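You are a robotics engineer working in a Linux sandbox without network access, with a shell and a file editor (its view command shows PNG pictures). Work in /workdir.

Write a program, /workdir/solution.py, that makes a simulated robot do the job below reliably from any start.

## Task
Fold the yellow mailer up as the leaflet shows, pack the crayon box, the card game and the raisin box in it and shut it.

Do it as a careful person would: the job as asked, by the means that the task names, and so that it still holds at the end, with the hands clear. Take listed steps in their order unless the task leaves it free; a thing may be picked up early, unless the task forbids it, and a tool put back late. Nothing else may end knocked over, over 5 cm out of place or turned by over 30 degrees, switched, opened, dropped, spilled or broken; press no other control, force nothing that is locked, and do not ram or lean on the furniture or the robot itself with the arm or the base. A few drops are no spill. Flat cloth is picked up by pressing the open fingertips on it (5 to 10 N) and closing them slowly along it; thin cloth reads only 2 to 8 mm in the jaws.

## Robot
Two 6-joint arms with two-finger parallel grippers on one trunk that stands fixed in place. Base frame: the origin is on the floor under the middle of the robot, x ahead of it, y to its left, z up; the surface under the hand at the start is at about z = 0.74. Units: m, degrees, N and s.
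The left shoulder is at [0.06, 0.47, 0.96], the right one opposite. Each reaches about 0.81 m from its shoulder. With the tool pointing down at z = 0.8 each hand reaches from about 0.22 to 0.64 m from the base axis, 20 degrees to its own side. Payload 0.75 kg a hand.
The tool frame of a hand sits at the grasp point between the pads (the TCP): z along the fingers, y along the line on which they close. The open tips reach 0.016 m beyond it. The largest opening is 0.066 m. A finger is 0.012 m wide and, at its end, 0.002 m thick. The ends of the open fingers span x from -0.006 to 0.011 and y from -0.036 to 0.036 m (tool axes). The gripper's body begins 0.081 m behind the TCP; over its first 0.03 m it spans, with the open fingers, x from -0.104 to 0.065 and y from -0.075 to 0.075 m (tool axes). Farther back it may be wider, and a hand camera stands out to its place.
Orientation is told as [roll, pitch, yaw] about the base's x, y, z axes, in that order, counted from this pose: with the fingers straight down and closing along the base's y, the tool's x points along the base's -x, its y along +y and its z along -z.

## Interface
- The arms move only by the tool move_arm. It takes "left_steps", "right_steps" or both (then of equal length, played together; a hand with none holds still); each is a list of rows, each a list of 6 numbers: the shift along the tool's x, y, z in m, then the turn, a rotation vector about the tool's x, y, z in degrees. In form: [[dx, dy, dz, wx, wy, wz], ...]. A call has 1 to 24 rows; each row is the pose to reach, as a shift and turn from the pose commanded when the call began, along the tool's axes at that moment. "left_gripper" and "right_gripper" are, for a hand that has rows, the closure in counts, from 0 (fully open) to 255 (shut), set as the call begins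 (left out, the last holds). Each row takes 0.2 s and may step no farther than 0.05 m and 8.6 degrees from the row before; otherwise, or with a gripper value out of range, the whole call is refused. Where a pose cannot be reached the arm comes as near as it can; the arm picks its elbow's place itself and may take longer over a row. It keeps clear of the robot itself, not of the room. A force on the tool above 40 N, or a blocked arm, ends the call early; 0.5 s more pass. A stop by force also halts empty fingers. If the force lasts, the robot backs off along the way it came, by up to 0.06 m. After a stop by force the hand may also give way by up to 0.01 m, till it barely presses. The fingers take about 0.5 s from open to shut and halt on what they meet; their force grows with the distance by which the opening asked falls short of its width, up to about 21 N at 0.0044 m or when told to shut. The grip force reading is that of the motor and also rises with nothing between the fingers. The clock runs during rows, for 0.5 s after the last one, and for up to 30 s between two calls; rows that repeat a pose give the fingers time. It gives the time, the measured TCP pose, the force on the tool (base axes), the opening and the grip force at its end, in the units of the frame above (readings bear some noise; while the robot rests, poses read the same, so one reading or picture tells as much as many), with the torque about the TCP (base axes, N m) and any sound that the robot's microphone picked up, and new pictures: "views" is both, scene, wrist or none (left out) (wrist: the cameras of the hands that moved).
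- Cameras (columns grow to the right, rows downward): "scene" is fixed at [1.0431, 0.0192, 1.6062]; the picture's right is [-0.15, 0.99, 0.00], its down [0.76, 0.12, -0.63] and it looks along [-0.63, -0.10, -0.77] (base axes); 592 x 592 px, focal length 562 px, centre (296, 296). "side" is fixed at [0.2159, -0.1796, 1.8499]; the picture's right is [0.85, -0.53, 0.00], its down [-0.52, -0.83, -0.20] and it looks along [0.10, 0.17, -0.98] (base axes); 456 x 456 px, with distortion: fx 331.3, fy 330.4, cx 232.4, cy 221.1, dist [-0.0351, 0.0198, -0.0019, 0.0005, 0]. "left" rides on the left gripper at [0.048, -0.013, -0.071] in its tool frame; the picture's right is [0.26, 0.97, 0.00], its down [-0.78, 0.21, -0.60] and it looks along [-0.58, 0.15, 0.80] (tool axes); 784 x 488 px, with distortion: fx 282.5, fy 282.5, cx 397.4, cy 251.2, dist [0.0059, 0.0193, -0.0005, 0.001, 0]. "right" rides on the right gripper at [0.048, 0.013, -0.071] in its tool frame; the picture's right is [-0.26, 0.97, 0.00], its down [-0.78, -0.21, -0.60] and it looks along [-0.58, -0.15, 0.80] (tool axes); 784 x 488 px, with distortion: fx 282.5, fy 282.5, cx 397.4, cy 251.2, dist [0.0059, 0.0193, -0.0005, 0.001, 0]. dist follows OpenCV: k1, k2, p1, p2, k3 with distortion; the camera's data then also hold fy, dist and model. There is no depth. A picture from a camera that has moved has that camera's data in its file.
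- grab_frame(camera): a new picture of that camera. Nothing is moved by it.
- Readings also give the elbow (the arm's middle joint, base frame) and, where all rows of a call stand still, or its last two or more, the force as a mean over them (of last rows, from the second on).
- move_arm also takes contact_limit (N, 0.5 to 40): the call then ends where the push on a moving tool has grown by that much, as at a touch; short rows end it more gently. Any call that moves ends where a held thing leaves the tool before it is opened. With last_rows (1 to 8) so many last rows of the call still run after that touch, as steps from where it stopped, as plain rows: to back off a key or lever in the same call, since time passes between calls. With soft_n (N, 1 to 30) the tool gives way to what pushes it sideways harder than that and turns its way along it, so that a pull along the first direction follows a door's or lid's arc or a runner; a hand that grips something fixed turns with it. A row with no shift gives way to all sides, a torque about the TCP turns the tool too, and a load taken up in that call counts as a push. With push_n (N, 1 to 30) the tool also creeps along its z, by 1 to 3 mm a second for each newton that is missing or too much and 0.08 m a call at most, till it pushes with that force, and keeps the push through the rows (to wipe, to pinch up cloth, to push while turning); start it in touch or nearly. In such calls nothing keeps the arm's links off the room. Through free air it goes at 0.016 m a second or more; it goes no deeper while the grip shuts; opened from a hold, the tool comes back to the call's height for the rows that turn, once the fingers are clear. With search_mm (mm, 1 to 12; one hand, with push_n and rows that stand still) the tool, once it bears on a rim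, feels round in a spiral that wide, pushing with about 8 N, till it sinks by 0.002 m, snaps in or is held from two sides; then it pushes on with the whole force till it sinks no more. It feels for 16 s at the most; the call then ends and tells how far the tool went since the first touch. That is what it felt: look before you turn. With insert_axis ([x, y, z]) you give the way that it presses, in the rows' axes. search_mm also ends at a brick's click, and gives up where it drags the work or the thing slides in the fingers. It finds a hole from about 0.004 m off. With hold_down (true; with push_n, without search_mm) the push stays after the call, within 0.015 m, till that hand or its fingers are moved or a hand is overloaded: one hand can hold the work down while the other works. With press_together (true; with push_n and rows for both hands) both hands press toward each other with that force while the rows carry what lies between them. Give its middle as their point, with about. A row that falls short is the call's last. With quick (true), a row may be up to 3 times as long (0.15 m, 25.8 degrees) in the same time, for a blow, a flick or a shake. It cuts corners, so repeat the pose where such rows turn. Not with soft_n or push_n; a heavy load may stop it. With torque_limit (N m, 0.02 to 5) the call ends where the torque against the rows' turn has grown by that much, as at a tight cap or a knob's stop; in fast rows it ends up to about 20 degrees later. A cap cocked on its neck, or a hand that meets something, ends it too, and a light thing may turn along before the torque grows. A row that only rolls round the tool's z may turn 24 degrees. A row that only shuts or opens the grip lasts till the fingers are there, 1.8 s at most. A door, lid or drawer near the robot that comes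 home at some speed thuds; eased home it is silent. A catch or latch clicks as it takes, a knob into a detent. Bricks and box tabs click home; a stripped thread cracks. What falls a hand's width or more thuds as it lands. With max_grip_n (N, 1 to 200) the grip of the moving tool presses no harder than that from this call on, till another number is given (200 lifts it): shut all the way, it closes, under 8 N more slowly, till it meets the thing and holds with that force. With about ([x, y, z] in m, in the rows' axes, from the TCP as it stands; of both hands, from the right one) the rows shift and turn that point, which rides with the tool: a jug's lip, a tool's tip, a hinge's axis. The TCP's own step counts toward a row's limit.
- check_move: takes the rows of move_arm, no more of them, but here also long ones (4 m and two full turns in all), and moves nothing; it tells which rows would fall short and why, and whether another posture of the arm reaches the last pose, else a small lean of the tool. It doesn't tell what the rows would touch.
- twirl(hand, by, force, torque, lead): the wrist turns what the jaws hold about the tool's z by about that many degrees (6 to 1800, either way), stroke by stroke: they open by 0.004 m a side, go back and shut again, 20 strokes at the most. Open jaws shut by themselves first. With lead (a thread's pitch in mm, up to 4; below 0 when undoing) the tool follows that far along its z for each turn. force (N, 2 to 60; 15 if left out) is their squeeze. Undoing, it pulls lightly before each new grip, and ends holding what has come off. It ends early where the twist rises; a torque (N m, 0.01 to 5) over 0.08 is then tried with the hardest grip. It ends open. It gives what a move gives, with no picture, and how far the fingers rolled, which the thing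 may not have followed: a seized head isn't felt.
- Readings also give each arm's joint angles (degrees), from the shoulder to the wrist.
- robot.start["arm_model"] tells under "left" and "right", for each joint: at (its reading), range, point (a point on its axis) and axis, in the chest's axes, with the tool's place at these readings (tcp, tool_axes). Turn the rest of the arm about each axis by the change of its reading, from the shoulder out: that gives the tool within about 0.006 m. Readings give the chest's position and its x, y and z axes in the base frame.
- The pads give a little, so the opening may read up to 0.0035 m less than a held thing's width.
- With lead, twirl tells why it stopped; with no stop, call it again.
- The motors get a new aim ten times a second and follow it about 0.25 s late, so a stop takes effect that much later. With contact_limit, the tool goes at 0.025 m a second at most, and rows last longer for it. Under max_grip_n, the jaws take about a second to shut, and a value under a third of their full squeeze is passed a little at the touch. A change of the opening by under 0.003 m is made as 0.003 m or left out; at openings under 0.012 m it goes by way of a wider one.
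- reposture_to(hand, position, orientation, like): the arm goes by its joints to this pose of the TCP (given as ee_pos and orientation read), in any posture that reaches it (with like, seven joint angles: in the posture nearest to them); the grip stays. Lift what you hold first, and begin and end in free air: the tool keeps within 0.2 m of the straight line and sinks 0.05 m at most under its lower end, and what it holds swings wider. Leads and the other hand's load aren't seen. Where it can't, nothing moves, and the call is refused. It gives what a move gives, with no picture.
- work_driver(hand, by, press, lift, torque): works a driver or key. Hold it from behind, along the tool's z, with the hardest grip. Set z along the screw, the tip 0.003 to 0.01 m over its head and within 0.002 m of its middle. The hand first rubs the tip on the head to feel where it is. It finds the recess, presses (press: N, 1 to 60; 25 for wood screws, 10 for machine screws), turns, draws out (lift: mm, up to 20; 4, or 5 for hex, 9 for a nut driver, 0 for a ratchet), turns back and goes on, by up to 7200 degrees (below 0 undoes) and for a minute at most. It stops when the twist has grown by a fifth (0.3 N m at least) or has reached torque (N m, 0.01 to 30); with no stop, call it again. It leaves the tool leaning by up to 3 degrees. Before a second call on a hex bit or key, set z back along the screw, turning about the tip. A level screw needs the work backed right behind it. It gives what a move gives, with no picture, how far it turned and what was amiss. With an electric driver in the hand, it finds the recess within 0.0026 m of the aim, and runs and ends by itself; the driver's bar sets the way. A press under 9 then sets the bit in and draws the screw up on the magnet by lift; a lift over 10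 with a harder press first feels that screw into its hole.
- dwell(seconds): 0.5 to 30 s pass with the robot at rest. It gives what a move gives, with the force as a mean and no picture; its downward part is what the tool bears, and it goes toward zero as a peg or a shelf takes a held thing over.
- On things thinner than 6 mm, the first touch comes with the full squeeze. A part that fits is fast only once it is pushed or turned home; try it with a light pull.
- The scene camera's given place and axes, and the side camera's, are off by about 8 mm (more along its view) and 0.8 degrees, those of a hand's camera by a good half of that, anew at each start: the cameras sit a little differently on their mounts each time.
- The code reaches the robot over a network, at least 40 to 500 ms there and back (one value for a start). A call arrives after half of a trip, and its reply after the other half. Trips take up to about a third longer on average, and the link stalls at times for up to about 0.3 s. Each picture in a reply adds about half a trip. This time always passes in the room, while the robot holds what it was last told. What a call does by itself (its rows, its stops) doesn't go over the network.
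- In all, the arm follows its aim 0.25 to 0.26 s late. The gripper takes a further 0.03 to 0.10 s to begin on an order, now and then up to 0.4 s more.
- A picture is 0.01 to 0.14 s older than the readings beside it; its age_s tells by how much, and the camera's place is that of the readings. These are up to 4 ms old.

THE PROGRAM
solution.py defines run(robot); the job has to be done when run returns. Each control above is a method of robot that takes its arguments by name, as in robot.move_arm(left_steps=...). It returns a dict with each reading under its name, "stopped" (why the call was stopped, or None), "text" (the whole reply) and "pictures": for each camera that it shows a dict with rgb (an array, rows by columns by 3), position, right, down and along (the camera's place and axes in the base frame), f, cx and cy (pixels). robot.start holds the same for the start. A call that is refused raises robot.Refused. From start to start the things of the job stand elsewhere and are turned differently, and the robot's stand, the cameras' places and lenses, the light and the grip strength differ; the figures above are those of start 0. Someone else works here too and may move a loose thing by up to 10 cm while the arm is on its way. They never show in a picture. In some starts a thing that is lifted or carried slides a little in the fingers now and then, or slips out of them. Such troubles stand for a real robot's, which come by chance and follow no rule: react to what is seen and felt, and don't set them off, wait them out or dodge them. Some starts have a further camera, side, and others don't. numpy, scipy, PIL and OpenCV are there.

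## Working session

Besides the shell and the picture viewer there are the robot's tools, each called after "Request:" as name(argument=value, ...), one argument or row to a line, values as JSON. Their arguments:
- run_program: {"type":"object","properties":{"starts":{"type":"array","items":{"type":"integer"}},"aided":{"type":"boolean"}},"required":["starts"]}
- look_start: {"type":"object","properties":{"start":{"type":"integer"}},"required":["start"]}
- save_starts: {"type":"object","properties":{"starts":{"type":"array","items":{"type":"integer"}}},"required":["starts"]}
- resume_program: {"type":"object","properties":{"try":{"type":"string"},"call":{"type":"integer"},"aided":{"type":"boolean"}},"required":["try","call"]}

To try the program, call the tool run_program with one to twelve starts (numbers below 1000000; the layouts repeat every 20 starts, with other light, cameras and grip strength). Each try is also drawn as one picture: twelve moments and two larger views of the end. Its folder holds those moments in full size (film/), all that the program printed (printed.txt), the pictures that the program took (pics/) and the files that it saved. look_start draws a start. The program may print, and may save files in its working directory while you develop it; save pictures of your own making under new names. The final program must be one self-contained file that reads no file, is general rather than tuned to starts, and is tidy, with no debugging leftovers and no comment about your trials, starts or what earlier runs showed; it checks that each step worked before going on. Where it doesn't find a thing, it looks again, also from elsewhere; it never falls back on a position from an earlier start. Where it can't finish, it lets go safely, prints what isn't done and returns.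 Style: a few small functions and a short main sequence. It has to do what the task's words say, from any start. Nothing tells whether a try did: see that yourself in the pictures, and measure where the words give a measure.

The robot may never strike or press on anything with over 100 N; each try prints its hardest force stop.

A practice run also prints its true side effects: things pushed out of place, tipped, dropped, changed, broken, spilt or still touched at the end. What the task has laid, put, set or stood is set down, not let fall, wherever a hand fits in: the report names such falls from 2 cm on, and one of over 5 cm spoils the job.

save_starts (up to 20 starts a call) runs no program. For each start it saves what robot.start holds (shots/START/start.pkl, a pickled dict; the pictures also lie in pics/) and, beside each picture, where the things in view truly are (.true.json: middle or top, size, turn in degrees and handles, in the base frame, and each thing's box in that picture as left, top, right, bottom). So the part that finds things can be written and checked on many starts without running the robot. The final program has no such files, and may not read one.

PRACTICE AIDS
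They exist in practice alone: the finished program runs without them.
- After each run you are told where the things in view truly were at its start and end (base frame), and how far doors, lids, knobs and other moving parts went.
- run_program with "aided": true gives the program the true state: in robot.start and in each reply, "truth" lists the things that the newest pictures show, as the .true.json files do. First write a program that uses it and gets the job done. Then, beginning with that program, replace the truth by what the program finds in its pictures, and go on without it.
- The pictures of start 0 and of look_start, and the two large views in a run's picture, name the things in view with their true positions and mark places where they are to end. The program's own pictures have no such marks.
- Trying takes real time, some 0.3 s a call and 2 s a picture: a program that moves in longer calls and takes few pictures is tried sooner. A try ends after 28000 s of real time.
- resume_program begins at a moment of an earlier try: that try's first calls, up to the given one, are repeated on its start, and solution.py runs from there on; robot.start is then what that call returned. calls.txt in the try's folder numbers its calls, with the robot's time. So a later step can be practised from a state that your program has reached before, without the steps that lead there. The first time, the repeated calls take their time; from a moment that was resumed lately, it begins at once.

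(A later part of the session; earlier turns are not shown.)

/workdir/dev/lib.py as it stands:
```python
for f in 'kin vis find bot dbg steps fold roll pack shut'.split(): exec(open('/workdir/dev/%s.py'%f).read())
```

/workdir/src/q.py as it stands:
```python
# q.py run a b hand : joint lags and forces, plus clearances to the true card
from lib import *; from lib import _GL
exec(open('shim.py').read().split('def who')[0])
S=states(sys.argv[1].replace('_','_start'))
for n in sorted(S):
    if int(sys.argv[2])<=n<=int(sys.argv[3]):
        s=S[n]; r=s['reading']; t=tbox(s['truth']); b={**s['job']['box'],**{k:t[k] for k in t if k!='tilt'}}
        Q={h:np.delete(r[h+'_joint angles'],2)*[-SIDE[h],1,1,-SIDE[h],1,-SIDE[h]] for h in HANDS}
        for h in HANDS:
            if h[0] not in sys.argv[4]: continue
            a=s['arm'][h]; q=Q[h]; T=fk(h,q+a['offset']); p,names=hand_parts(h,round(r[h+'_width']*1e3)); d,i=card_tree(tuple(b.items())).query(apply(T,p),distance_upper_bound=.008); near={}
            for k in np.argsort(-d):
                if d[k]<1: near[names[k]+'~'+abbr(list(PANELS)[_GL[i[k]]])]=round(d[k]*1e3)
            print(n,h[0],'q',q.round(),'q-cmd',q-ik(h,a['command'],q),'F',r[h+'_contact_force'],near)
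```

```bash
cd /workdir && for s in 9 17 20 12; do echo "== $s"; awk '/locking the right wall/{f=1} /packing the|FAILURE/{f=0} f' runs/083_start$s/trace.txt | grep -E "press_on|look f|locking|STOP|hold_side|squar" | sed -E 's/<[a-z_]*:[0-9]*//; s/  +/ /g; s/,t0//; s/press_on:4 //' | cut -c1-125; done
```

```text
== 9
476 locking the right wall t=1299
486 look front=82(81) back=85(85) @387,-1,-86.8 (391,1,-86)
493 l[4,2,-3] r[-4,-3,1]w63.8 | LBE=91 RO=70 RT=61 RI=9 @388,8,-91 
494 l[4,2,-3] r[-3,-1,1]w64.1 | RO=82 RT=79 RI=12 
495 l[5,0,-3] r[-3,-1,2]w50.1 | RFE=95 RO=83 RT=83 RI=15 @387,8,-91 
496 l[4,0,-4] r[-6,2,8]w42.3 | RFE=104 RO=88 RT=79 RI=22 
497 l[4,0,-4] r[-10,2,11]w36.7 | RFE=103 RBE=91 RO=90 RT=54 RI=69 
498 l[4,0,-4] r[-7,-2,4]w32.2 | RFE=89 RO=89 RT=88 RI=67 @387,9,-91 
499 l[4,0,-4] r[-7,-2,5]w32.5 | front=84 RBE=90 RT=89 RI=76 @387,8,-91 
500 l[1,-4,-4] r[-2,0,1]w8.4 | front=82 LFE=92 LBE=89 RFE=90 RO=90 RT=69 RI=111 @386,2,-89,t1 
501 l[1,-4,-4] r[-2,0,1]w9.0 | LBE=88 RT=70 RI=110 
502 l[1,-5,-4] r[-1,0,2] | front=83 RT=78 RI=103 @386,2,-89 
503 l[1,1,0] | front=86 LBE=87 RT=80 RI=100 @385,2,-89 click, click
510 look front=86(89) back=88(88) LFE=85(93) RO=90(90) RT=81(80) RI=99(99) @379,-1,-87.9 (382,1,-88)
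510 squaring the tray t=1364
516 draw:5 r[0,2,3] | @407,2,-90 
520 look:2 l[0,0,0] r[-2,-2,1] | 
522 look front=88(89) back=88(88) @403,-0,-90.8 (407,2,-91)
522 locking the left wall t=1385
523 approach:1 r[0,3,-2]w30.2 | 
524 approach:2 r[-1,0,0] | 
525 hold_side:2 r[1,1,4] | 
526 hold_side:3 r[1,1,3]w8.4 | LFE=92 RT=81 @406,0,-90 
527 bear:1 r[0,0,0] | @407,-1,-91 
534 l[-3,-4,0]w64.4 r[1,0,0] | LO=72 LT=62 LI=14 
535 l[-2,-1,0]w64.4 r[1,0,0] | LO=87 LT=71 LI=18 
536 l[-3,-2,0]w49.8 r[1,0,0] | LO=90 LT=76 LI=19 
537 l[-2,-1,1]w42.0 r[2,1,0] | LBE=91 LO=86 LT=90 LI=22 RT=82 @409,-2,-92 
538 l[-5,-2,2]w36.4 r[2,1,0] | LO=89 LT=98 LI=33 @410,-3,-92 
539 l[-5,-1,3]w30.5 r[2,1,0] | LFE=90 LBE=90 LI=52 
540 l[-5,-3,4]w30.8 r[2,0,0] | LI=63 @409,-3,-92 
541 l[-2,-5,-3]w8.1 r[1,-3,0] | front=88 LO=90 LT=74 LI=107 RI=98 @406,-1,-92,t1 
542 l[-2,-5,-1]w9.0 r[1,-3,0] | LI=106 
543 l[-1,-5,1] r[1,-4,-1] | LT=80 LI=100 @406,-2,-93 click, click
550 look front=88(89) back=89(89) LO=90(90) LT=81(80) LI=99(99) @402,-3,-92.8 (406,-2,-93)
== 17
441 locking the right wall t=1228
451 look front=85(84) back=87(87) RFE=79(92) @397,-7,-86.1 (399,-4,-86)
458 l[0,-2,-3] r[0,-1,0]w64.0 | LFE=93 LBE=96 RW=-2 RO=79 @389,3,-93,t1 
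459 l[-1,-2,-3] r[-4,0,2]w64.4 | LFE=92 LBE=95 RBE=90 RW=-1 RO=82 RT=77 RI=18 @390,2,-92 
460 l[0,-3,-3] r[-3,-2,1]w50.5 | LBE=94 RO=84 RT=83 RI=19 @389,2,-93 
461 l[0,-3,-3] r[-3,0,3]w41.6 | LFE=91 RFE=90 RW=-4 RO=87 RT=87 RI=28 @390,2,-92 
462 l[0,-3,-3] r[-5,0,5]w36.1 | RFE=89 RW=-2 RO=88 RT=94 RI=40 
463 l[0,-3,-3] r[-6,0,4]w30.6 | RFE=90 RO=89 RT=95 RI=59 
464 l[0,-3,-3] r[-7,-1,6]w31.0 | RT=96 RI=66 
465 l[-2,-6,-3] r[0,0,2]w8.7 | LFE=90 LBE=92 RO=90 RT=70 RI=110 @390,-3,-90,t1 
466 l[-2,-6,-3] r[0,0,2]w9.3 | LBE=91 
467 l[-2,-6,-4] r[0,0,2] | LBE=90 RT=80 RI=100 @390,-3,-90 click, click
474 look front=86(88) back=90(91) RO=90(90) RT=81(80) RI=99(99) @388,-6,-90.2 (390,-3,-90)
474 locking the left wall t=1292
475 approach:1 r[-1,2,-2]w30.6 | 
476 approach:2 r[-1,0,1] | 
477 hold_side:2 r[0,2,3] | 
478 hold_side:3 r[0,2,3]w8.6 | back=90 RT=81 @391,-2,-90 
479 bear:1 r[1,-1,0] | @391,-3,-91 
486 l[4,6,1]w63.8 r[10,7,-1] | LO=46 LT=72 @399,-13,-91 
487 l[26,26,5]w65.4 r[22,15,-2] | LO=43 LT=71 @412,-26,-94 
488 l[30,19,8]w50.5 r[25,17,-1] | LO=47 @417,-30,-96 
488 STOP stopped in row 4 (left hand): the force on the tool passed its limit at 40 N (the readings are from after the stop);
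488 MISHAP stopped in row 4 (left hand): the force on the tool passed its limit at 40 N (the readings are from after the stop
496 look front=86(88) back=89(90) LO=21(22) LT=46(63) LI=41(21) @413,-34,-95.8 (416,-31,-96)
496 locking the left wall t=1331
497 approach:1 r[1,2,-2]w30.6 | 
498 approach:2 r[-1,0,4] | 
499 hold_side:2 r[-1,1,2] | 
500 hold_side:3 r[-1,1,1]w8.4 | RT=82 RI=99 @416,-29,-96 
501 bear:1 r[0,0,0] | 
508 l[-4,-2,0]w64.4 r[-1,0,0] | LO=81 LT=65 @417,-29,-97 
509 l[2,1,1]w65.2 r[-1,0,0] | LO=90 LT=69 LI=22 
510 l[2,2,0]w50.2 r[1,1,-1] | LT=77 LI=24 @420,-31,-98 
511 l[-1,0,1]w41.8 r[2,2,-1] | LT=86 LI=28 @422,-33,-99 
512 l[-1,2,8]w36.9 r[3,2,-1] | LO=89 LT=96 LI=31 @423,-34,-99 
512 STOP stopped in row 2 (left hand): the held thing left the tool; the commanded pose is now the measured one []
513 l[-1,-2,6]w36.1 r[3,2,-1] | LBE=89 LO=88 LT=98 LI=34 
514 l[-2,-1,7]w30.8 r[3,2,-1] | LO=89 LI=52 @424,-34,-99 
515 l[-2,-3,8]w30.8 r[4,2,-1] | LBE=90 LI=63 @423,-35,-99 
516 l[-1,-5,4]w8.6 r[4,2,0] | LO=90 LT=73 LI=107 @422,-35,-98,t1 
517 l[-1,-6,3]w9.1 r[4,2,0] | LT=74 LI=106 @421,-34,-98,t1 
518 l[-1,-5,6] r[4,2,0] | LT=81 LI=100 @421,-35,-98 click, click
526 look front=88(89) back=89(90) LO=90(90) LT=81(81) LI=99(98) @418,-38,-97.6 (421,-35,-98)
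526 squaring the tray t=1388
532 draw:5 r[-1,4,6] | @408,5,-90,t1 
536 look:2 l[0,-2,-1] r[-3,-4,3] | 
538 look front=88(89) back=89(90) @405,1,-89.9 (408,5,-90)
== 20
511 locking the right wall t=1492
521 look front=81(80) back=85(86) RFE=79(93) @397,-3,-86.2 (401,-5,-86)
528 l[2,0,-3] r[-3,-3,3]w64.0 | RFE=93 RO=71 RI=7 @394,3,-91 
529 l[2,0,-3] r[-2,0,3]w64.0 | RO=84 RT=80 RI=10 
530 l[2,0,-3] r[-3,1,4]w50.0 | RFE=104 RO=86 RT=83 RI=13 @394,4,-92 
531 l[2,0,-3] r[-5,3,10]w42.4 | RFE=108 RW=-2 RO=90 RT=78 RI=20 
532 l[2,0,-3] r[-6,2,7]w36.7 | RFE=89 RBE=94 RO=88 RT=76 RI=58 
533 l[2,0,-3] r[-7,0,6]w31.7 | RBE=93 RO=89 RT=80 RI=73 
534 l[1,-1,-4] r[-2,-1,5]w31.9 | LBE=93 RBE=90 RI=88 @393,3,-92 
535 l[-2,-6,-4] r[2,2,2]w8.4 | LBE=90 LO=11 RFE=90 RO=90 RT=69 RI=111 @393,-5,-89,t2 
536 l[-2,-6,-4] r[2,2,2]w9.3 | RT=70 RI=110 
537 l[-2,-7,-5] r[2,1,3] | LBE=89 RT=75 RI=105 @392,-5,-90 
538 l[-1,-3,-4] | LFE=91 LBE=87 RT=77 RI=103 @392,-5,-89 
539 l[-2,-9,-10] | LFE=90 LBE=88 RT=80 RI=100 @392,-5,-90 click, click
546 look front=81(88) back=87(88) RO=90(90) RT=81(80) RI=99(99) @393,-3,-87.8 (397,-4,-88)
546 locking the left wall t=1562
547 approach:1 r[0,2,-1]w30.2 | 
548 approach:2 r[1,-1,2] | 
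549 hold_side:2 r[-1,3,2] | 
550 hold_side:3 r[-1,3,2]w8.2 | RT=81 RI=100 @397,-2,-88 
551 bear:1 r[0,0,0] | @398,-2,-88 
558 l[-4,-4,1]w64.4 r[3,5,0] | LFE=89 LO=55 LT=85 LI=14 
559 l[-5,-6,2]w64.8 r[3,5,0] | LBE=89 LO=88 LT=76 LI=13 @404,-5,-89 
560 l[-4,-8,0]w50.3 r[3,5,0] | front=89 LFE=90 LBE=91 LT=84 LI=14 @416,-7,-96 
561 l[-3,-4,2]w41.2 r[5,8,-1] | front=85 LT=93 LI=16 @424,-10,-99 
562 l[-6,5,15]w38.6 r[7,7,-1] | LFE=89 LO=87 LI=17 @428,-14,-102 
563 l[-11,9,29]w38.6 r[10,8,-1] | front=86 LBE=90 LO=84 LT=85 LI=30 RT=82 @429,-16,-102 
563 STOP stopped in row 4 (left hand): the force on the tool passed its limit at 40 N (the readings are from after the stop);
563 MISHAP stopped in row 4 (left hand): the force on the tool passed its limit at 40 N (the readings are from after the stop
571 look front=86(87) back=87(88) LO=47(48) LT=44(66) LI=37(13) @415,-13,-96.8 (419,-14,-97)
571 locking the left wall t=1612
572 approach:1 r[-1,2,0]w30.2 | 
573 approach:2 r[0,-1,3] | 
574 hold_side:2 r[-1,1,2] | LBE=89 
575 hold_side:3 r[-1,1,2]w8.2 | front=88 RT=83 RI=98 @419,-13,-97 
576 bear:1 r[0,0,0] | 
583 l[-1,-3,0]w64.2 r[-2,0,0] | LO=80 LT=66 @421,-11,-98 
584 l[4,2,1]w64.8 r[-2,0,0] | LO=90 LT=73 LI=13 
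585 l[3,1,0]w50.3 r[-1,0,0] | LT=83 LI=14 @421,-12,-98 
586 l[0,1,2]w41.8 r[0,1,-1] | LT=93 LI=16 RT=84 @423,-14,-99 
587 l[0,3,6]w34.4 r[1,1,0] | LT=100 LI=30 @424,-15,-99 
588 l[-1,3,8]w31.9 r[1,1,0] | LI=47 
588 STOP stopped in row 3 (left hand): the held thing left the tool; the commanded pose is now the measured one []
589 l[-1,1,7]w31.9 r[1,1,0] | LI=48 
590 l[-2,-2,6]w31.5 r[1,1,0] | LT=99 LI=60 
591 l[0,-1,6]w8.4 r[3,3,0] | front=87 LT=73 LI=107 RI=96 @425,-16,-99,t1 
592 l[0,-2,5]w8.9 r[3,2,0] | LT=74 LI=106 @424,-16,-99 
593 l[1,-4,3] r[3,1,0] | front=89 LT=81 LI=100 @423,-16,-99 click, click
601 look front=88(89) back=88(89) LO=90(90) LT=81(81) LI=99(98) @419,-15,-98.4 (422,-17,-98)
601 squaring the tray t=1670
607 draw:5 r[-2,1,2] | @407,0,-90,t1 
611 look:2 l[0,-3,-1] r[0,-1,0] | 
613 look front=88(89) back=88(89) @403,2,-90.4 (407,0,-90)
== 12
419 locking the right wall t=1196
429 look front=83(82) back=86(86) RFE=101(92) @404,-4,-87.6 (407,-3,-88)
436 l[1,-1,-1] r[-3,-5,1]w63.9 | RO=71 RI=14 @395,5,-96 
437 l[1,-1,-1] r[-2,-4,2]w63.9 | RO=82 RT=74 RI=18 
438 l[1,-1,-1] r[-2,-2,2]w50.1 | RFE=93 RO=79 RT=82 RI=21 
439 l[1,-1,-2] r[-5,0,7]w42.3 | RFE=104 RW=-3 RO=86 RT=76 RI=29 
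440 l[1,-1,-2] r[-9,1,15]w36.3 | RFE=109 RBE=98 RW=-2 RO=91 RT=57 RI=61 
441 l[1,-1,-1] r[-5,-1,11]w32.7 | LBE=95 RFE=89 RBE=90 RO=89 RT=91 RI=59 @396,4,-96 
441 STOP stopped in row 2 (right hand): the held thing left the tool; the commanded pose is now the measured one []
442 l[0,-2,-1] r[-2,-2,4]w32.7 | LBE=94 RFE=90 RI=66 @395,3,-95 
443 l[0,-2,-1] r[-4,-1,8]w33.0 | RT=92 RI=72 
444 l[-4,-6,-1] r[3,1,3]w8.7 | LFE=92 LBE=91 LO=11 LI=19 RO=90 RT=70 RI=111 @394,-6,-93,t1 
445 l[-3,-5,-1] r[3,1,3]w9.6 | LBE=90 RT=71 RI=109 
446 l[-4,-5,-1] r[3,1,5] | RT=80 RI=100 @394,-5,-93 click, click
448 STOP withdraw:10 stopped in row 13 (left hand): the held thing left the tool; the commanded pose is now the measured one 
454 look front=88(87) back=86(86) LBE=90(68) LT=58(49) LI=6(18) RO=90(90) RT=81(81) RI=99(98) @371,-65,-102.3 (373,-65,-103)
454 squaring the tray t=1266
460 draw:5 r[-2,-1,8] | @402,4,-90,t1 
464 look:2 l[0,-2,-1] r[-2,-2,2] | 
466 look front=85(88) back=86(87) LBE=89(68) LT=59(49) LI=7(18) @399,4,-89.3 (402,5,-90)
466 locking the left wall t=1291
467 approach:1 r[2,2,-1]w30.3 | 
468 approach:2 r[-1,0,3] | 
469 hold_side:2 r[-1,0,2] | 
470 hold_side:3 r[-1,0,2]w8.4 | RT=82 @402,4,-90 
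471 bear:1 r[1,0,0] | @403,3,-91 
478 l[-5,-5,1]w63.9 r[1,0,0] | LFE=93 LBE=87 LT=61 @404,3,-92 
479 l[-4,-4,1]w64.2 r[1,0,0] | LT=70 LI=28 @405,3,-92 
480 l[-3,-5,1]w50.7 r[3,3,0] | front=89 LO=22 LT=68 @418,-1,-98,t1 
481 l[-3,-3,2]w41.7 r[5,4,0] | LO=29 LT=67 RT=83 @424,-4,-101,t1 
482 l[-4,4,10]w36.6 r[6,4,-1] | front=87 LFE=96 LO=38 LT=62 LI=26 @428,-6,-103 
483 l[-6,8,22]w32.4 r[6,5,-1] | front=86 LFE=102 LO=41 @429,-7,-104 
484 l[-8,11,27]w33.3 r[7,5,-1] | front=83 LFE=93 LO=34 LT=73 LI=28 @430,-8,-104 
485 l[-6,9,18]w26.1 r[2,-2,-1] | front=82 LFE=117 LO=35 @426,-4,-106 
486 l[-3,13,22]w33.9 r[3,-2,-1] | front=83 LFE=93 LO=29 LT=78 @427,-6,-107 
487 l[-5,9,13]w27.0 r[0,-6,-1] | front=82 LFE=123 LO=31 LI=29 RT=82 @423,-3,-107 
488 l[-1,11,19]w33.6 r[2,-6,-1] | LFE=93 LO=27 LT=79 LI=30 @424,-5,-107 
489 l[-4,9,11]w26.7 r[-1,-9,-1] | LFE=112 LO=29 LT=80 @421,-3,-107 
490 STOP withdraw:10 stopped in row 9 (left hand): the force on the tool passed its limit at 40 N (the readings are from afte
499 look front=89(87) back=86(87) LFE=88(75) LO=9(11) LT=71(61) LI=15(26) @397,-0,-115.4 (401,0,-116)
499 locking the left wall t=1351
500 approach:1 r[-2,2,-2]w30.6 | 
501 approach:2 r[0,-1,1] | 
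502 hold_side:2 r[-1,2,2] | 
503 hold_side:3 r[-1,2,2]w8.1 | RI=101 
504 bear:1 r[0,0,0] | RT=80 
511 l[-4,-2,-3]w64.2 r[-1,0,0] | LBE=89 LO=86 @402,0,-116 
512 l[0,2,1]w64.5 r[-1,0,0] | LBE=90 LO=90 LT=64 
512 MISHAP the left hand cannot reach its place ['roll_side', 'wrap_side', 'press_on', '_hmove']
518 look front=90(87) back=86(87) LO=48(48) LT=63(62) LI=26(26) @398,0,-116.0 (401,0,-116)
518 locking the left wall t=1391
519 approach:1 r[-1,1,-1]w30.3 | 
520 approach:2 r[1,-1,2] | 
521 hold_side:2 r[-2,1,2] | 
522 hold_side:3 r[-1,1,1]w8.4 | @402,0,-117 
523 bear:1 r[0,0,0] | @402,0,-116 
530 l[-4,-2,-2]w64.2 r[-1,0,0] | LBE=89 LO=88 RI=98 
531 l[0,1,0]w64.5 r[-1,0,0] | LBE=90 LO=90 LT=67 @402,1,-117 
531 MISHAP the left hand cannot reach its place ['roll_side', 'wrap_side', 'press_on', '_hmove']
537 look front=90(88) back=86(87) LO=50(50) LT=67(62) LI=23(26) @397,-0,-116.2 (401,0,-117)
537 locking the left wall t=1430
538 approach:1 r[-1,1,-1]w30.3 | 
539 approach:2 r[1,-1,1] | 
540 hold_side:2 r[-2,2,2] | 
541 hold_side:3 r[-2,2,2]w8.4 | RT=83 @402,1,-117 
542 bear:1 r[0,0,0] | 
549 l[-4,-2,-2]w64.2 r[-1,0,0] | RI=96 
550 l[2,2,1]w64.5 r[-1,0,0] | LT=66 
550 MISHAP the left hand cannot reach its place ['roll_side', 'wrap_side', 'press_on', '_hmove']
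556 look front=90(88) back=86(87) LO=51(51) LT=63(62) LI=27(26) @399,-0,-117.6 (403,-1,-118)
```

```bash
cd /workdir && src/tr 083_17 480 488; src/tr 083_20 552 557;  src/tr 083_12 446 449; src/tr 083_12 472 477; cd src; python q.py 083_17 481 487 l;  python q.py 083_20 554 562 l; python q.py 083_12 474 482 l
```

```text
480 approach:1 l[-2,2,-1]w63.8 | @391,-4,-91 
482 wrap_side:7 l[-2,3,2] r[1,-1,0]
483 wrap_side:9 l[9,10,5] r[3,1,0] | LO=30 LT=59 @394,-7,-92 
484 wrap_side:9 l[6,12,9] r[3,1,0] | LO=46 LT=70 LI=18 
485 wrap_side:9 l[17,20,7] r[12,9,-1] | LO=38 LT=76 LI=23 @403,-16,-92 
486 press_on:4 l[4,6,1]w63.8 r[10,7,-1] | LO=46 LT=72 @399,-13,-91 
487 press_on:4 l[26,26,5]w65.4 r[22,15,-2] | LO=43 LT=71 @412,-26,-94 
488 press_on:4 l[30,19,8]w50.5 r[25,17,-1] | LO=47 @417,-30,-96 
488 STOP press_on:4 stopped in row 4 (left hand): the force on the tool passed its limit at 40 N (the readings are from after the stop); the commanded pose is now the mea
488 MISHAP stopped in row 4 (left hand): the force on the tool passed its limit at 40 N (the readings are from after the stop); the commanded pose is now the measured one
554 wrap_side:7 l[-4,2,3] r[0,0,0]
555 wrap_side:9 l[5,9,6] r[5,5,-1] | LO=32 LT=62 RI=99 @403,-7,-88 
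556 wrap_side:9 l[0,11,12] r[5,5,-1] | LO=51 LT=73 LI=9 
557 wrap_side:9 l[-9,3,13] r[4,5,0] | LO=71 LT=90 LI=15 @403,-6,-88 
446 press_on:4 l[-4,-5,-1] r[3,1,5] | RT=80 RI=100 @394,-5,-93 click, click
447 withdraw:9 l[0,-1,-1] r[3,1,2]w24.9 | RT=81 RI=99 @402,-3,-91,t1 
448 withdraw:10 l[2,2,0] r[2,5,2] | LBE=68 LO=6 LT=49 LI=18 RW=-1 RI=98 @373,-65,-103 
448 STOP withdraw:10 stopped in row 13 (left hand): the held thing left the tool; the commanded pose is now the measured one []
449 withdraw:10 l[-2,4,6] | front=87 lid=-1 
472 approach:1 l[0,4,-2]w63.9 | @402,3,-90 
474 wrap_side:7 l[-2,3,2] r[1,-1,0]
475 wrap_side:9 l[9,12,4] r[2,0,0] | LBE=69 LO=23 LT=82 LI=20 @406,2,-92 
476 wrap_side:9 l[-6,2,8] r[2,-1,0] | LBE=76 LT=91 LI=34 @405,2,-92 
477 wrap_side:9 l[-8,-1,7] r[2,-1,0] | LFE=94 LBE=90 LO=12 LT=71 LI=26 
481 l q [-23.  23. 126. -76.  40. 131.] q-cmd [-0.5 -0.2  0.2  0.1 -0.4 -0.6] F [0.3, -0.2, 4.0] {}
482 l q [-25.  35. 122. -91.  42. 148.] q-cmd [-0.2  0.1  0.5  0.6 -0.5 -0.5] F [-3.7, 1.1, 3.9] {'tip~LT': 6, 'tip~LI': 7}
483 l q [-28.  32. 120. -88.  39. 140.] q-cmd [ 2.4  1.3  1.1  1.2 -0.5  1. ] F [-3.6, 14.0, 1.5] {'tip~LI': 5, 'tip~LT': 1, 'tip~LO': 1}
484 l q [-32.  28. 119. -83.  35. 145.] q-cmd [ 2.2  0.9  0.9  0.7 -0.4 -0.2] F [-2.7, 11.4, 4.9] {'tip~LO': 2, 'tip~LT': 2, 'tip~LI': 1}
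485 l q [-34.  28. 116. -77.  30. 153.] q-cmd [ 3.9  0.2  1.1  1.5 -0.2 -0.1] F [-7.8, 23.7, 13.8] {'tip~LT': 4, 'tip~LO': 1, 'tip~LI': 0}
486 l q [-36.  26. 116. -73.  30. 157.] q-cmd [ 1.3  1.3 -0.2  1.  -0.2 -0.4] F [5.9, 1.4, -2.0] {'tip~LT': 4, 'tip~LO': 1, 'tip~LI': 1}
487 l q [-37.  28. 112. -72.  28. 157.] q-cmd [ 4.7 -0.8  1.3  1.5  0.   0.3] F [-9.6, 27.4, 21.0] {'tip~LI': 1, 'tip~LT': 4, 'tip~LO': 1}
554 l q [-24.  34. 123. -99.  41. 150.] q-cmd [-0.2 -0.   0.5  0.7 -0.6 -0.6] F [-4.0, 1.9, 4.4] {'tip~LT': 5, 'tip~LI': 7}
555 l q [-27.  31. 121. -96.  38. 142.] q-cmd [ 2.4  1.2  1.3  1.  -0.5  1.2] F [-4.6, 15.2, 3.3] {'tip~LT': 2, 'tip~LO': 3}
556 l q [-31.  27. 120. -91.  34. 146.] q-cmd [ 2.1  0.9  0.8  0.5 -0.1 -0. ] F [-1.3, 9.1, 4.9] {'tip~LI': 2, 'tip~LO': 3, 'tip~LT': 2}
557 l q [-37.  27. 116. -86.  29. 155.] q-cmd [ 0.7  0.3  0.4 -0.3 -0.   0.5] F [0.2, 1.8, 1.7] {'tip~LI': 1, 'tip~LO': 4}
558 l q [-37.  25. 118. -81.  29. 158.] q-cmd [ 0.1  1.4  0.3  0.2  0.  -0.2] F [4.0, -1.9, -3.8] {'tip~LI': 2, 'tip~LO': 4}
559 l q [-41.  28. 113. -79.  26. 157.] q-cmd [-0.1  0.2  0.9  0.7 -0.1 -0.3] F [-5.1, 6.0, 3.7] {'tip~LFE': 8, 'tip~LO': 4, 'tip~LI': 2}
560 l q [-45.  29. 105. -39.  25. 141.] q-cmd [-0.3  0.3  1.1  0.6  0.4 -0.9] F [-9.4, 7.9, 2.5] {'tip~LI': 2, 'tip~LO': 2, 'tip~front': 5, 'tip~LFE': 3}
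561 l q [-48.  31.  99. -14.  31. 130.] q-cmd [ 0.2  0.2  1.2 -0.3  0.2 -1.7] F [-10.9, 11.5, 5.7] {'tip~LFE': 2, 'tip~front': 2, 'tip~LO': 2, 'tip~LI': 2}
562 l q [-49.  33.  94.  -4.  38. 124.] q-cmd [ 0.8 -1.   0.5 -0.3  0.4 -2.8] F [-10.2, 14.5, 19.3] {'tip~front': 2, 'tip~LFE': 3, 'tip~LI': 2, 'tip~LO': 2}
474 l q [-23.  35. 122. -90.  40. 152.] q-cmd [ 0.1  0.3  0.5  0.3 -0.6 -0.1] F [-3.1, 1.5, 5.2] {'tip~LI': 6}
475 l q [-26.  32. 120. -87.  38. 142.] q-cmd [ 2.9  1.8  0.7  1.3 -0.5 -0. ] F [-2.0, 12.4, -3.1] {'tip~LI': 1, 'tip~LT': 2, 'tip~LO': 3}
476 l q [-32.  28. 119. -83.  33. 149.] q-cmd [ 0.6  1.6  0.6 -0.1 -0.3  0.2] F [0.5, 0.4, -4.1] {'tip~LI': 2}
477 l q [-37.  28. 116. -77.  29. 158.] q-cmd [ 0.3  0.9  0.5  0.3 -0.1  0.2] F [-1.9, 1.7, 1.2] {'fing~LI': 4}
478 l q [-36.  26. 117. -73.  29. 162.] q-cmd [-0.   1.6  0.1  0.3 -0.2 -0.2] F [6.0, -4.4, -4.0] {'fing~LI': 6}
479 l q [-40.  28. 112. -72.  26. 161.] q-cmd [ 0.1  0.5  0.7  0.4 -0.  -0.2] F [-5.2, 5.5, 2.4] {'fing~LI': 3, 'tip~LFE': 3, 'tip~front': 5}
480 l q [-45.  29. 105. -36.  24. 150.] q-cmd [-0.1  0.4  1.   0.1  0.3 -0.1] F [-8.9, 8.8, 2.1] {'tip~LFE': 1, 'tip~front': 4, 'fing~LI': 2}
481 l q [-48.  31.  99. -12.  30. 139.] q-cmd [ 0.1  0.4  0.9 -0.1  0.1 -1.3] F [-6.8, 8.2, 4.2] {'tip~front': 2, 'tip~LFE': 3, 'fing~LI': 4}
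482 l q [-49.  33.  95.  -1.  35. 133.] q-cmd [ 0.6 -0.4  0.7 -0.4 -0.  -1.6] F [-9.5, 12.9, 12.8] {'tip~front': 2, 'tip~LFE': 2, 'fing~LI': 1}
```

```bash
cd /workdir && cat src/clear.py src/mock.py; cat src/ed.py
```

```text
from scipy.spatial import cKDTree
def _box(x,y,z,d=10):
    g=np.stack(np.meshgrid(*[np.linspace(a,b,max(2,int((b-a)/d)+1)) for a,b in (x,y,z)]),-1).reshape(-1,3)
    return g[(np.isclose(g,[x[0],y[0],z[0]])|np.isclose(g,[x[1],y[1],z[1]])).any(1)]
import functools
@functools.lru_cache(None)
def hand_parts(h,w):
    w=w/2; f=[]
    for z in np.arange(16,-81,-6):
        a=min(6+.38*(16-z),27); t=min(2+.31*(16-z),24)
        f+=[(x+3*(z>0),s*(w+y),z) for x in np.linspace(-a,a,5) for y in (0,t) for s in (1,-1)]
    f=np.array(f)
    P={'tip':f[f[:,2]>-14],'fing':f[f[:,2]<=-14],'rail':_box((-35,35),(-75,75),(-111,-81)),'d405':_box((-104,-35),(-23,23),(-125,-81)),
       'cam':_box((32,65),(-13*SIDE[h]-15,-13*SIDE[h]+15),(-95,-64)),'wrist':_box((-35,35),(-35,35),(-235,-111),14)}
    return np.vstack(list(P.values()))/1e3,np.concatenate([[k]*len(v) for k,v in P.items()])
_G=np.argwhere(COVER[::4,::4]>=0)[:,::-1]*4; _GL=COVER[_G[:,1],_G[:,0]]
def abbr(n): return ''.join(w[0] for w in n.replace('_',' ').split()).upper() if ' ' in n else n
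@functools.lru_cache(4)
def card_tree(items):
    C=np.zeros((len(_G),3))
    for i,T in enumerate(panel_frames(dict(items))[0].values()): C[_GL==i]=apply(T,np.c_[(_G[_GL==i]-300)/1e3,np.zeros((_GL==i).sum())])
    return cKDTree(C)
def gaps(poses,W,box,free=HANDS,skip=()):
    out={}; P={}
    for h,T in poses.items():
        p,names=hand_parts(h,round(W[h])); P[h]=p=apply(T,p)
        out[h[0]+'~plate']=np.hypot(np.maximum(p[:,0]-.175,0),np.maximum(p[:,2]-.833,0)).min()*1e3
        if h in free:
            d,i=card_tree(tuple(box.items())).query(p,distance_upper_bound=.015); d[np.isin(names,skip)]=np.inf; j=d.argmin()
            if d[j]<1: out['%s.%s~%s'%(h[0],names[j],abbr(list(PANELS)[_GL[i[j]]]))]=d[j]*1e3
    if len(P)==2: out['hands']=cKDTree(P['left']).query(P['right'],distance_upper_bound=.03)[0].min()*1e3
    return out
# offline run with an ideal robot: checks reach and the clearance of free moves
import sys,pickle,glob
for f in sorted(glob.glob('/workdir/src/p?_*.py')): exec(compile(open(f).read(),f,'exec'))
exec(open('/workdir/src/clear.py').read())
TR=pickle.load(open('/workdir/dev/truth.pkl','rb'))
class Fake:
    class Refused(Exception): pass
    def __init__(s,n): s.start=pickle.load(open('/workdir/shots/%d/start.pkl'%n,'rb'))
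Arms.joints=lambda s,h,_j=Arms.joints:_j(s,h) if s.arm[h].target is None else s.arm[h].target
N=[0,0]; W=dict(left=66,right=66); SEEN={}
def _call(s,name,**k):
    N[0]+=1; N[1]+=k.get('seconds',0); return dict(stopped=None,text='',pictures={})
Arms.call=_call
Arms.opening=lambda s,h:W[h]
def _jaws(s,h,o,**k):
    W[h]=o if k.get('max_grip_n')!=8 else 50
    
Arms.jaws=_jaws
def _pinch(s,what): W[s.name]=2
Hand.pinch=_pinch
check_hold=lambda *a:None
def who():
    f=sys._getframe(2); n=[]
    while f: n.append(f.f_code.co_name); f=f.f_back
    return '<'.join([x for x in n if x not in('move','fly','<lambda>','attempt','<listcomp>','crease')][:3])
def _move(s,ways,grip=None,push=None,step=30,turn=5.5,rest=1,by_joints=False,free=False,views=None,**o):
    paths=s.plan(ways,step/1e3,turn,by_joints); W.update(grip or {}); w=who(); s.clicks+=2*(o.get('max_grip_n')==4); N[0]+=1; N[1]+=.2*len(list(paths.values())[0])+.8
    for h,p in paths.items():
        m=np.minimum(np.array(p)-LIMITS[0],LIMITS[1]-np.array(p)).min(0)
        if m.min()<8: note(w,'%s.j%d'%(h[0],m.argmin()),m.min())
        if not by_joints and np.abs(np.diff(p,axis=0)).max()>25: note(w,h[0]+'.jump',-np.abs(np.diff(p,axis=0)).max())
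        if not by_joints and min(q[4] for q in p)<0: note(w,h[0]+'.neg',min(q[4] for q in p))
    for i in range(1,len(list(paths.values())[0])):
        P={h:fk(h,paths[h][i] if h in paths else s.arm[h].target) for h in HANDS}
        for k,d in gaps(P,W,JOB.box,[h for h in paths if not JOB.hands[h].bearing] if free or w.startswith('withdraw') else []).items():
            if d<(20 if k=='hands' else 8) and not(i<3 and w.startswith('withdraw')): note(w,k,d)
        if not free:
            for k,d in gaps(P,W,JOB.box,list(paths),('tip','fing')).items():
                if d<8: note(w,k,d)
    for h,p in paths.items(): s.arm[h].target=p[-1]
    return dict(pictures={})
def note(w,k,d): SEEN.setdefault(w,{}); SEEN[w][k]=min(SEEN[w].get(k,1e9),d)
Arms.move=_move; Arms.renew_command=lambda s,h:None
def _attempt(s,what,action,done,expected=None,tries=3):
    try: action()
    except Mishap as m: print('!!',what,m,sys.exc_info()[2].tb_next.tb_next and __import__('traceback').extract_tb(sys.exc_info()[2])[2:4])
    s.box.update(expected or {}); s.box.update(s.locked)
    for h in sorted(s.hands.values(),key=lambda h:h.bearing):
        try: h.withdraw()
        except Mishap as m: print('!! withdraw',what,m)
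    s.look(expected)
    if SEEN: print(what,'|',' | '.join(w.split('<fold_tray')[0]+': '+' '.join('%s=%.0f'%kv for kv in v.items()) for w,v in SEEN.items()))
    SEEN.clear()
Job.attempt=_attempt
def _look(s,e=None): s.box.update(e or {}); s.box.update(s.locked); s.views_from(LOOKOUT)
Job.look=_look
find_carton=lambda v,n,f:JOB.cartons.get(n)
def new(n=0,site=(.3,0,-90)):
    global JOB
    JOB=Job(Fake(n)); JOB.site=np.array(site,float); JOB.box=flat_blank(*site); JOB.leaflet=CELLS[...,0]>.65
    JOB.cartons={k:pose([x,y,TABLE],rot('z',20)) for k,(x,y) in zip(CARTONS,((.35,.38),(.3,-.38),(.45,-.38)))}; JOB.look(); SEEN.clear(); return JOB
if __name__=='__main__':
    j=new(0,eval(sys.argv[1]) if len(sys.argv)>1 else (.3,0,-90)); fold_tray(j); j.box['x']-=.02
    for n in CARTONS: j.attempt(n,lambda:pack(j,n),None); j.packed[n]=pose([j.box['x'],j.box['y']+(.033 if n[1]=='r' else -.033),TABLE]); j.cartons.pop(n)
    close_up(j); print(N)
import re
def sub(f,a,b,n=1):
    f='/workdir/src/'+f; s=open(f).read(); assert s.count(a)>=1,('missing',a); assert n!=1 or s.count(a)==1,('many',a); open(f,'w').write(s.replace(a,b))
def fn(f,name,new):
    """replace a top-level function or a method"""
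    f='/workdir/src/'+f; s=open(f).read(); m=re.search(r'^( *)def %s\(.*\n(?:(?:\1 .*)?\n)*'%name,s,re.M); assert m,name
    tail=m.group(0)[len(m.group(0).rstrip('\n')):]
    open(f,'w').write(s[:m.start()]+(new.strip('\n')+tail if new else '')+s[m.end():])
```

```bash
cd /workdir
for s in 0 5 13 17 12 16; do echo "== $s"; grep -E "fold_front[:<]" runs/083_start$s/trace.txt | grep -E "front=" | sed -E 's/<[a-z_]*:[0-9]*//; s/  +/ /g; s/,t0//' | tail -6 | cut -c1-125; done; cd src; python q.py 083_5 $(grep -m1 "fold_front:11" ../runs/083_start5/trace.txt | awk '{print $1-4, $1}') rl
```

```text
== 0
236 swing:14 l[3,-2,-1] r[-2,-4,1]w30.9 | front=93 
237 fold_front:10 l[3,-2,0] r[-2,-7,-1] | front=100 RFE=21 RO=-1 RT=1 
238 fold_front:10 l[3,-1,2] r[-6,-10,1] | front=109 LO=1 RFE=20 RO=-5 RT=4 @400,3,-88,t1 
239 fold_front:10 l[4,-1,0] r[-3,-5,-1] | front=112 LFE=-1 LO=0 RFE=7 RO=-1 RT=1 @410,2,-83 
240 fold_front:10 l[4,-2,-1] r[-1,-2,-1] | front=127 back=43 RFE=1 RO=-0 @411,2,-83 
242 fold_front:12 l[3,-1,-1] r[0,0,2] | front=75 RFE=9 @413,2,-82 
== 5
235 swing:14 l[4,-2,-1] r[-1,4,9]w30.4 | front=101 RFE=19 RO=-2 
236 fold_front:10 l[4,-2,1] r[-2,4,8] | front=112 LO=2 RFE=18 RO=-6 RT=5 @416,7,-81,t1 
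237 fold_front:10 l[4,-3,1] r[-1,3,6] | front=118 LO=1 RFE=13 RO=-5 RT=4 @420,7,-80,t1 
238 fold_front:10 l[4,-5,-2] r[2,5,3] | front=128 LO=0 RFE=1 RO=-0 RT=1 @422,7,-79 
239 fold_front:10 l[5,-4,-2] r[1,4,9] | front=130 RFE=0 @422,9,-76 
241 fold_front:12 l[5,-4,-2] r[0,2,4] | front=77 RFE=9 
== 13
318 swing:14 l[2,-1,0] r[-5,0,1]w30.4 | front=96 
319 fold_front:10 l[2,-2,1] r[-5,-5,0] | front=104 RO=-2 RT=2 @393,2,-90,t1 
320 fold_front:10 l[2,-3,1] r[-5,-2,1] | front=115 back=43 LFE=-0 LO=1 RFE=6 RO=-1 RT=1 @396,2,-89 
321 fold_front:10 l[2,-3,0] r[-4,0,1] | front=129 RFE=1 RO=-0 @397,2,-89 
322 fold_front:10 l[4,-2,-1] r[-5,-3,5] | front=131 LO=0 RFE=0 @398,3,-88 
324 fold_front:12 l[4,-2,0] r[-2,2,2] | front=78 RFE=8 
== 17
279 swing:14 l[4,-3,-1] r[0,5,6]w31.4 | front=102 
280 fold_front:10 l[4,-3,1] r[-1,5,2] | front=116 LO=1 RFE=9 RO=-3 RT=2 @406,12,-84,t1 
281 fold_front:10 l[4,-3,-1] r[0,5,0] | front=128 RFE=1 RO=-0 RT=1 @407,12,-84 
282 fold_front:10 l[4,-3,-1] r[0,3,1] | front=137 LFE=-4 LO=0 RFE=-4 
283 fold_front:10 l[4,-3,-1] r[0,1,4] | front=141 LFE=-13 RFE=-15 @407,12,-83 
285 fold_front:12 l[4,-3,-1] r[-2,3,2] | front=84 LFE=-1 RFE=-3 
== 12
257 swing:14 l[4,-2,-2] r[-3,-2,0]w30.3 | front=95 
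258 fold_front:10 l[4,-2,-1] r[-3,-6,-1] | front=103 RFE=18 RO=-2 RT=2 @394,8,-92,t1 
259 fold_front:10 l[4,-1,1] r[-5,-5,3] | front=116 LO=2 RFE=17 RO=-6 RT=5 @394,8,-92,t2 
260 fold_front:10 l[4,-3,-2] r[-1,1,-1] | front=132 LFE=-1 LO=1 RFE=0 RO=-0 RT=1 @397,8,-91 
261 fold_front:10 l[4,-3,-2] r[-1,-1,2] | front=138 LFE=-6 LO=0 RFE=-6 
263 fold_front:12 l[4,-3,-2] r[-2,1,3] | front=82 LFE=-1 RFE=0 
== 16
259 swing:14 l[2,-2,0] r[-3,-2,2]w31.0 | front=95 
260 fold_front:10 l[2,-1,1] r[-2,-2,1] | front=106 RFE=13 RO=-2 RT=1 @395,5,-89 
261 fold_front:10 l[2,-2,0] r[-2,1,1] | front=118 LFE=0 LO=1 RFE=2 RO=-0 @398,5,-89 
262 fold_front:10 l[2,-2,0] r[-2,1,1] | front=132 LO=0 RFE=0 
263 fold_front:10 l[3,-2,0] r[-2,-2,5] | front=134 @398,5,-88 
265 fold_front:12 l[3,-1,0] r[-1,2,2] | front=80 RFE=6 @399,5,-88 
212 l q [ -48.   51.   72.  -27.   41. -109.] q-cmd [ 2.2 -0.4 -0.5 -0.1 -0.4  0.3] F [3.9, 3.9, 12.1] {'tip~base': 2, 'rail~front': 7, 'd405~LBE': 1}
212 r q [ 53.  29. 105.  16.  16. -53.] q-cmd [ 2.8  0.3  1.  -0.3  1.1  1.2] F [-13.8, -8.8, 6.9] {'tip~front': 3}
213 l q [ -48.   51.   72.  -28.   41. -109.] q-cmd [ 2.3 -0.4 -0.5 -0.5 -0.3  0.6] F [3.1, 3.1, 12.4] {'tip~base': 2, 'd405~LBE': 1}
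213 r q [ 53.  30. 104.  18.  16. -56.] q-cmd [ 3.4 -0.   0.9  0.8  1.5  0.1] F [-16.6, -9.4, 11.2] {'tip~front': 3}
214 l q [ -48.   51.   72.  -28.   41. -108.] q-cmd [ 2.2 -0.2 -0.5 -0.5 -0.3  0.7] F [0.1, 4.3, 10.2] {'d405~LBE': 4, 'tip~base': 0, 'rail~front': 5}
214 r q [ 51.  32. 102.  20.  16. -59.] q-cmd [ 2.4  0.4  0.1  0.6  1.  -0.1] F [-8.0, -2.3, 6.7] {'tip~front': 3}
215 l q [ -48.   51.   72.  -28.   40. -109.] q-cmd [ 2.6 -0.2 -0.5 -0.2 -0.7  0.4] F [9.9, -2.2, 9.7] {'tip~base': 1, 'd405~LBE': 4, 'rail~front': 5}
215 r q [ 51.  34. 102.  21.  16. -60.] q-cmd [3.3 0.1 0.1 0.8 0.8 0.4] F [-8.6, -0.4, 9.7] {'tip~front': 2}
```

```bash
cd /workdir && for s in 9 17 20; do echo "== $s"; awk '/folding the lid/{f++} f>0&&f<3' runs/083_start$s/trace.txt | grep -v -E "^[0-9]+ (approach|withdraw|look):.*\| *$" | sed -E 's/<[a-z_]*:[0-9]*//; s/  +/ /g; s/,t0//; s/shut_lid:[0-9]+ //; s/stopped in row.*//' | cut -c1-125; done; FROM=600 src/lg 083_20 | tail -12
```

```text
== 9
687 folding the lid t=1841
690 l[4,-1,-5] | back=90 lid=2 tuck=63 rais[416, -39, 770],-2.0 
691 l[4,-1,-5] | back=91 lid=9 tuck=74 
692 l[4,2,-1] | lid=12 tuck=94 
693 l[1,-2,0] | lid=10 tuck=114 LW=97 cray[417, 32, 751],-2.0 
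694 l[0,2,2] | lid=24 tuck=115 @420,-4,-92 cray[418, 31, 751],-2.0,t0 card[418, -38, 752],178.0,t0 rais[417, -40, 770],-2.0,t
695 l[0,3,3] | lid=39 @422,-5,-92 cray[420, 30, 751],-2.0,t0 card[420, -39, 752],178.0,t0 rais[419, -41, 770],-2.0,t0 
696 l[0,2,2] | lid=51 
697 l[1,1,0] | lid=59 tuck=114 @423,-5,-92 cray[421, 30, 751],-2.0,t0 card[421, -39, 752],178.0,t0 
698 l[0,-2,-1] | lid=67 tuck=104 @422,-4,-92 cray[420, 31, 751],-2.0,t0 card[420, -39, 752],178.0,t0 
699 l[3,-2,-4] | lid=82 tuck=97 @421,-4,-91 cray[419, 31, 751],-2.0,t0 card[419, -39, 752],178.0,t0 rais[418, -41, 770],-2.0,
700 l[4,0,-2] | lid=91 tuck=88 
701 l[4,0,-3] | 
705 look front=88(89) back=92(91) lid=91(91) tuck=85(88) @418,-5,-91.6 (421,-4,-91)
705 end t=1872 real=3549 cpu=156
== 17
661 folding the lid t=1777
664 l[4,-1,-6] | lid=1 tuck=69 cray[419, 40, 751],3.0 
665 l[4,1,-4] | back=91 lid=8 tuck=80 
666 l[3,0,-1] | lid=13 tuck=98 @424,5,-88 cray[419, 39, 751],3.0,t0 card[425, -28, 752],2.0,t0 rais[423, -27, 770],-178.0,t0 
667 l[1,-3,1] | lid=14 tuck=115 
668 l[0,2,-1] | lid=28 @429,4,-88 cray[424, 38, 751],3.0,t0 card[429, -29, 752],2.0,t0 rais[427, -28, 770],-178.0,t0 
669 l[1,2,1] | lid=43 tuck=114 @429,5,-88 cray[424, 39, 751],3.0,t0 
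670 l[0,2,1] | lid=53 @430,5,-88 cray[425, 38, 751],3.0,t0 card[430, -29, 752],2.0,t0 rais[428, -28, 770],-178.0,t0 
671 l[0,3,-1] | lid=61 tuck=113 RW=99 @432,5,-88 cray[427, 39, 751],2.0,t0 card[431, -29, 752],1.0,t0 rais[429, -28, 770],-17
672 l[0,1,0] | lid=69 tuck=104 @430,6,-88 cray[424, 39, 751],3.0,t0 card[430, -29, 752],1.0,t0 rais[428, -27, 770],-179.0,t0 
672 STOP 
673 l[-1,1,0] | lid=68 
674 l[2,1,2] | lid=78 tuck=99 @427,9,-87 cray[421, 42, 751],3.0,t0 card[427, -26, 752],2.0,t0 rais[425, -25, 770],-178.0,t0 
675 l[3,2,1] | lid=91 tuck=88 RT=83 @426,9,-87 
676 l[4,2,0] | 
677 withdraw:10 l[-4,2,5] | @426,10,-87 cray[421, 43, 751],3.0,t0 card[426, -25, 752],2.0,t0 rais[424, -24, 770],-178.0,t0 
678 renew_command:4 l[-3,2,5] | 
681 look front=88(89) back=92(91) lid=84(91) tuck=89(88) @423,7,-87.2 (426,10,-87)
681 folding the lid t=1810
684 l[3,-1,-6] | 
685 l[5,-2,-8] | 
686 l[5,-1,-5] | 
687 l[6,0,-5] | 
688 l[6,4,-12] | 
689 l[6,2,-8] | 
690 l[6,2,-4] | 
691 l[5,3,-3] | 
692 l[2,-6,-5] | 
693 l[6,-2,-7] | 
694 l[3,1,6] | lid=92 @429,7,-87 
695 l[4,1,6] | 
696 withdraw:10 l[0,0,2] | @428,8,-87 
699 look front=88(89) back=92(91) lid=92(92) tuck=85(88) @425,5,-87.0 (428,8,-87)
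699 end t=1841 real=3442 cpu=152
== 20
735 folding the lid t=2069
738 l[6,0,-6] | back=90 lid=2 tuck=66 
739 l[5,3,-3] | back=91 lid=8 tuck=76 
740 l[5,1,-2] | lid=14 tuck=99 
741 l[2,0,2] | lid=9 tuck=115 
742 l[0,2,0] | front=90 lid=27 @423,1,-89 cray[420, 37, 751],2.0,t0 card[425, -31, 752],-179.0,t0 rais[425, -34, 770],0.0,t0 
743 l[1,1,0] | lid=44 @423,2,-89 
743 STOP 
744 l[0,2,2] | lid=42 @423,1,-88 card[426, -31, 752],-179.0,t0 rais[426, -34, 770],1.0,t0 
745 l[-1,3,8] | lid=48 tuck=114 @424,1,-88 cray[421, 37, 751],2.0,t0 
746 l[-2,1,5] | lid=57 tuck=112 @425,1,-88 card[427, -32, 752],-179.0,t0 rais[426, -35, 770],0.0,t0 
747 l[-4,-3,6] | front=89 lid=65 tuck=82 @426,0,-88 cray[422, 36, 751],2.0,t0 card[427, -33, 752],-179.0,t0 rais[427, -36, 77
748 l[-1,0,4] | lid=77 tuck=68 card[428, -33, 752],-179.0 rais[427, -35, 770],0.0,t0 
749 l[-1,1,7] | front=91 lid=86 tuck=54 
750 l[0,0,5] | tuck=49 
751 withdraw:10 l[-5,1,5] | lid=49 tuck=57 @422,6,-88 cray[418, 41, 751],2.0,t0 card[424, -28, 752],-178.0,t0 rais[424, -31, 
753 renew_command:4 l[-2,1,4] | 
756 look front=87(91) back=92(91) lid=48(49) tuck=57(57) @419,6,-88.3 (422,6,-88)
756 folding the lid t=2107
759 l[5,0,-7] | 
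760 l[5,0,-8] | 
761 l[5,2,-6] | 
762 l[6,2,-7] | 
763 l[7,6,-9] | lid=60 
764 l[5,7,-4] | lid=73 @421,6,-88 cray[417, 41, 751],2.0,t0 
765 l[5,7,-3] | lid=83 
766 l[3,9,2] | lid=86 tuck=56 
767 l[1,-2,-3] | lid=84 @418,6,-87 cray[414, 41, 751],3.0,t0 card[421, -28, 752],-177.0,t0 rais[421, -30, 770],2.0,t0 
768 l[2,-1,-3] | lid=85 tuck=61 @420,6,-87 cray[416, 41, 751],3.0,t0 card[423, -28, 752],-178.0,t0 rais[423, -30, 770],2.0,t0
769 l[0,4,10] | lid=86 tuck=48 @422,4,-87 cray[418, 39, 751],3.0,t0 card[425, -30, 752],-177.0,t0 rais[425, -32, 770],2.0,t0 
770 l[0,3,9] | lid=87 tuck=44 
771 withdraw:10 l[-4,1,1] | lid=53 tuck=57 @417,11,-86 cray[412, 45, 751],4.0,t0 card[421, -23, 752],-176.0,t0 rais[421, -26,
774 look front=83(91) back=92(91) lid=52(53) tuck=57(57) @414,12,-86.2 (417,11,-86)
631 packing card game -> front=88(89) back=88(89) (407,0,-90)
649 packing raisin box -> front=88(89) back=88(89) (407,0,-90)
668 tuck -> front=88(89) back=91(91) lid=2(1) tuck=58(54) (421,1,-89)
683 right wing -> front=88(89) back=88(89) lid=0(-1) RW=98(97) (418,3,-89)
709 left wing -> front=87(89) back=88(89) lid=-1(-1) LW=101(100) (419,2,-89)
735 lid
743 STOP shut_lid:15<close_up:6 stopped in row 5 (left hand): held thing left tool; commanded pose is now measured one [] -> front=87(91) back=92(91) lid=48(49) tuck=57(57) (422,6,-88)
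756 lid -> front=83(91) back=92(91) lid=52(53) tuck=57(57) (417,11,-86)
774 lid -> front=81(91) back=92(91) lid=53(54) tuck=57(57) (415,13,-85)
792 lid -> front=83(91) back=92(91) lid=53(54) tuck=56(56) (410,16,-83)
810 FAILURE lid did not work
810 end t=2205 real=3988 cpu=169
```

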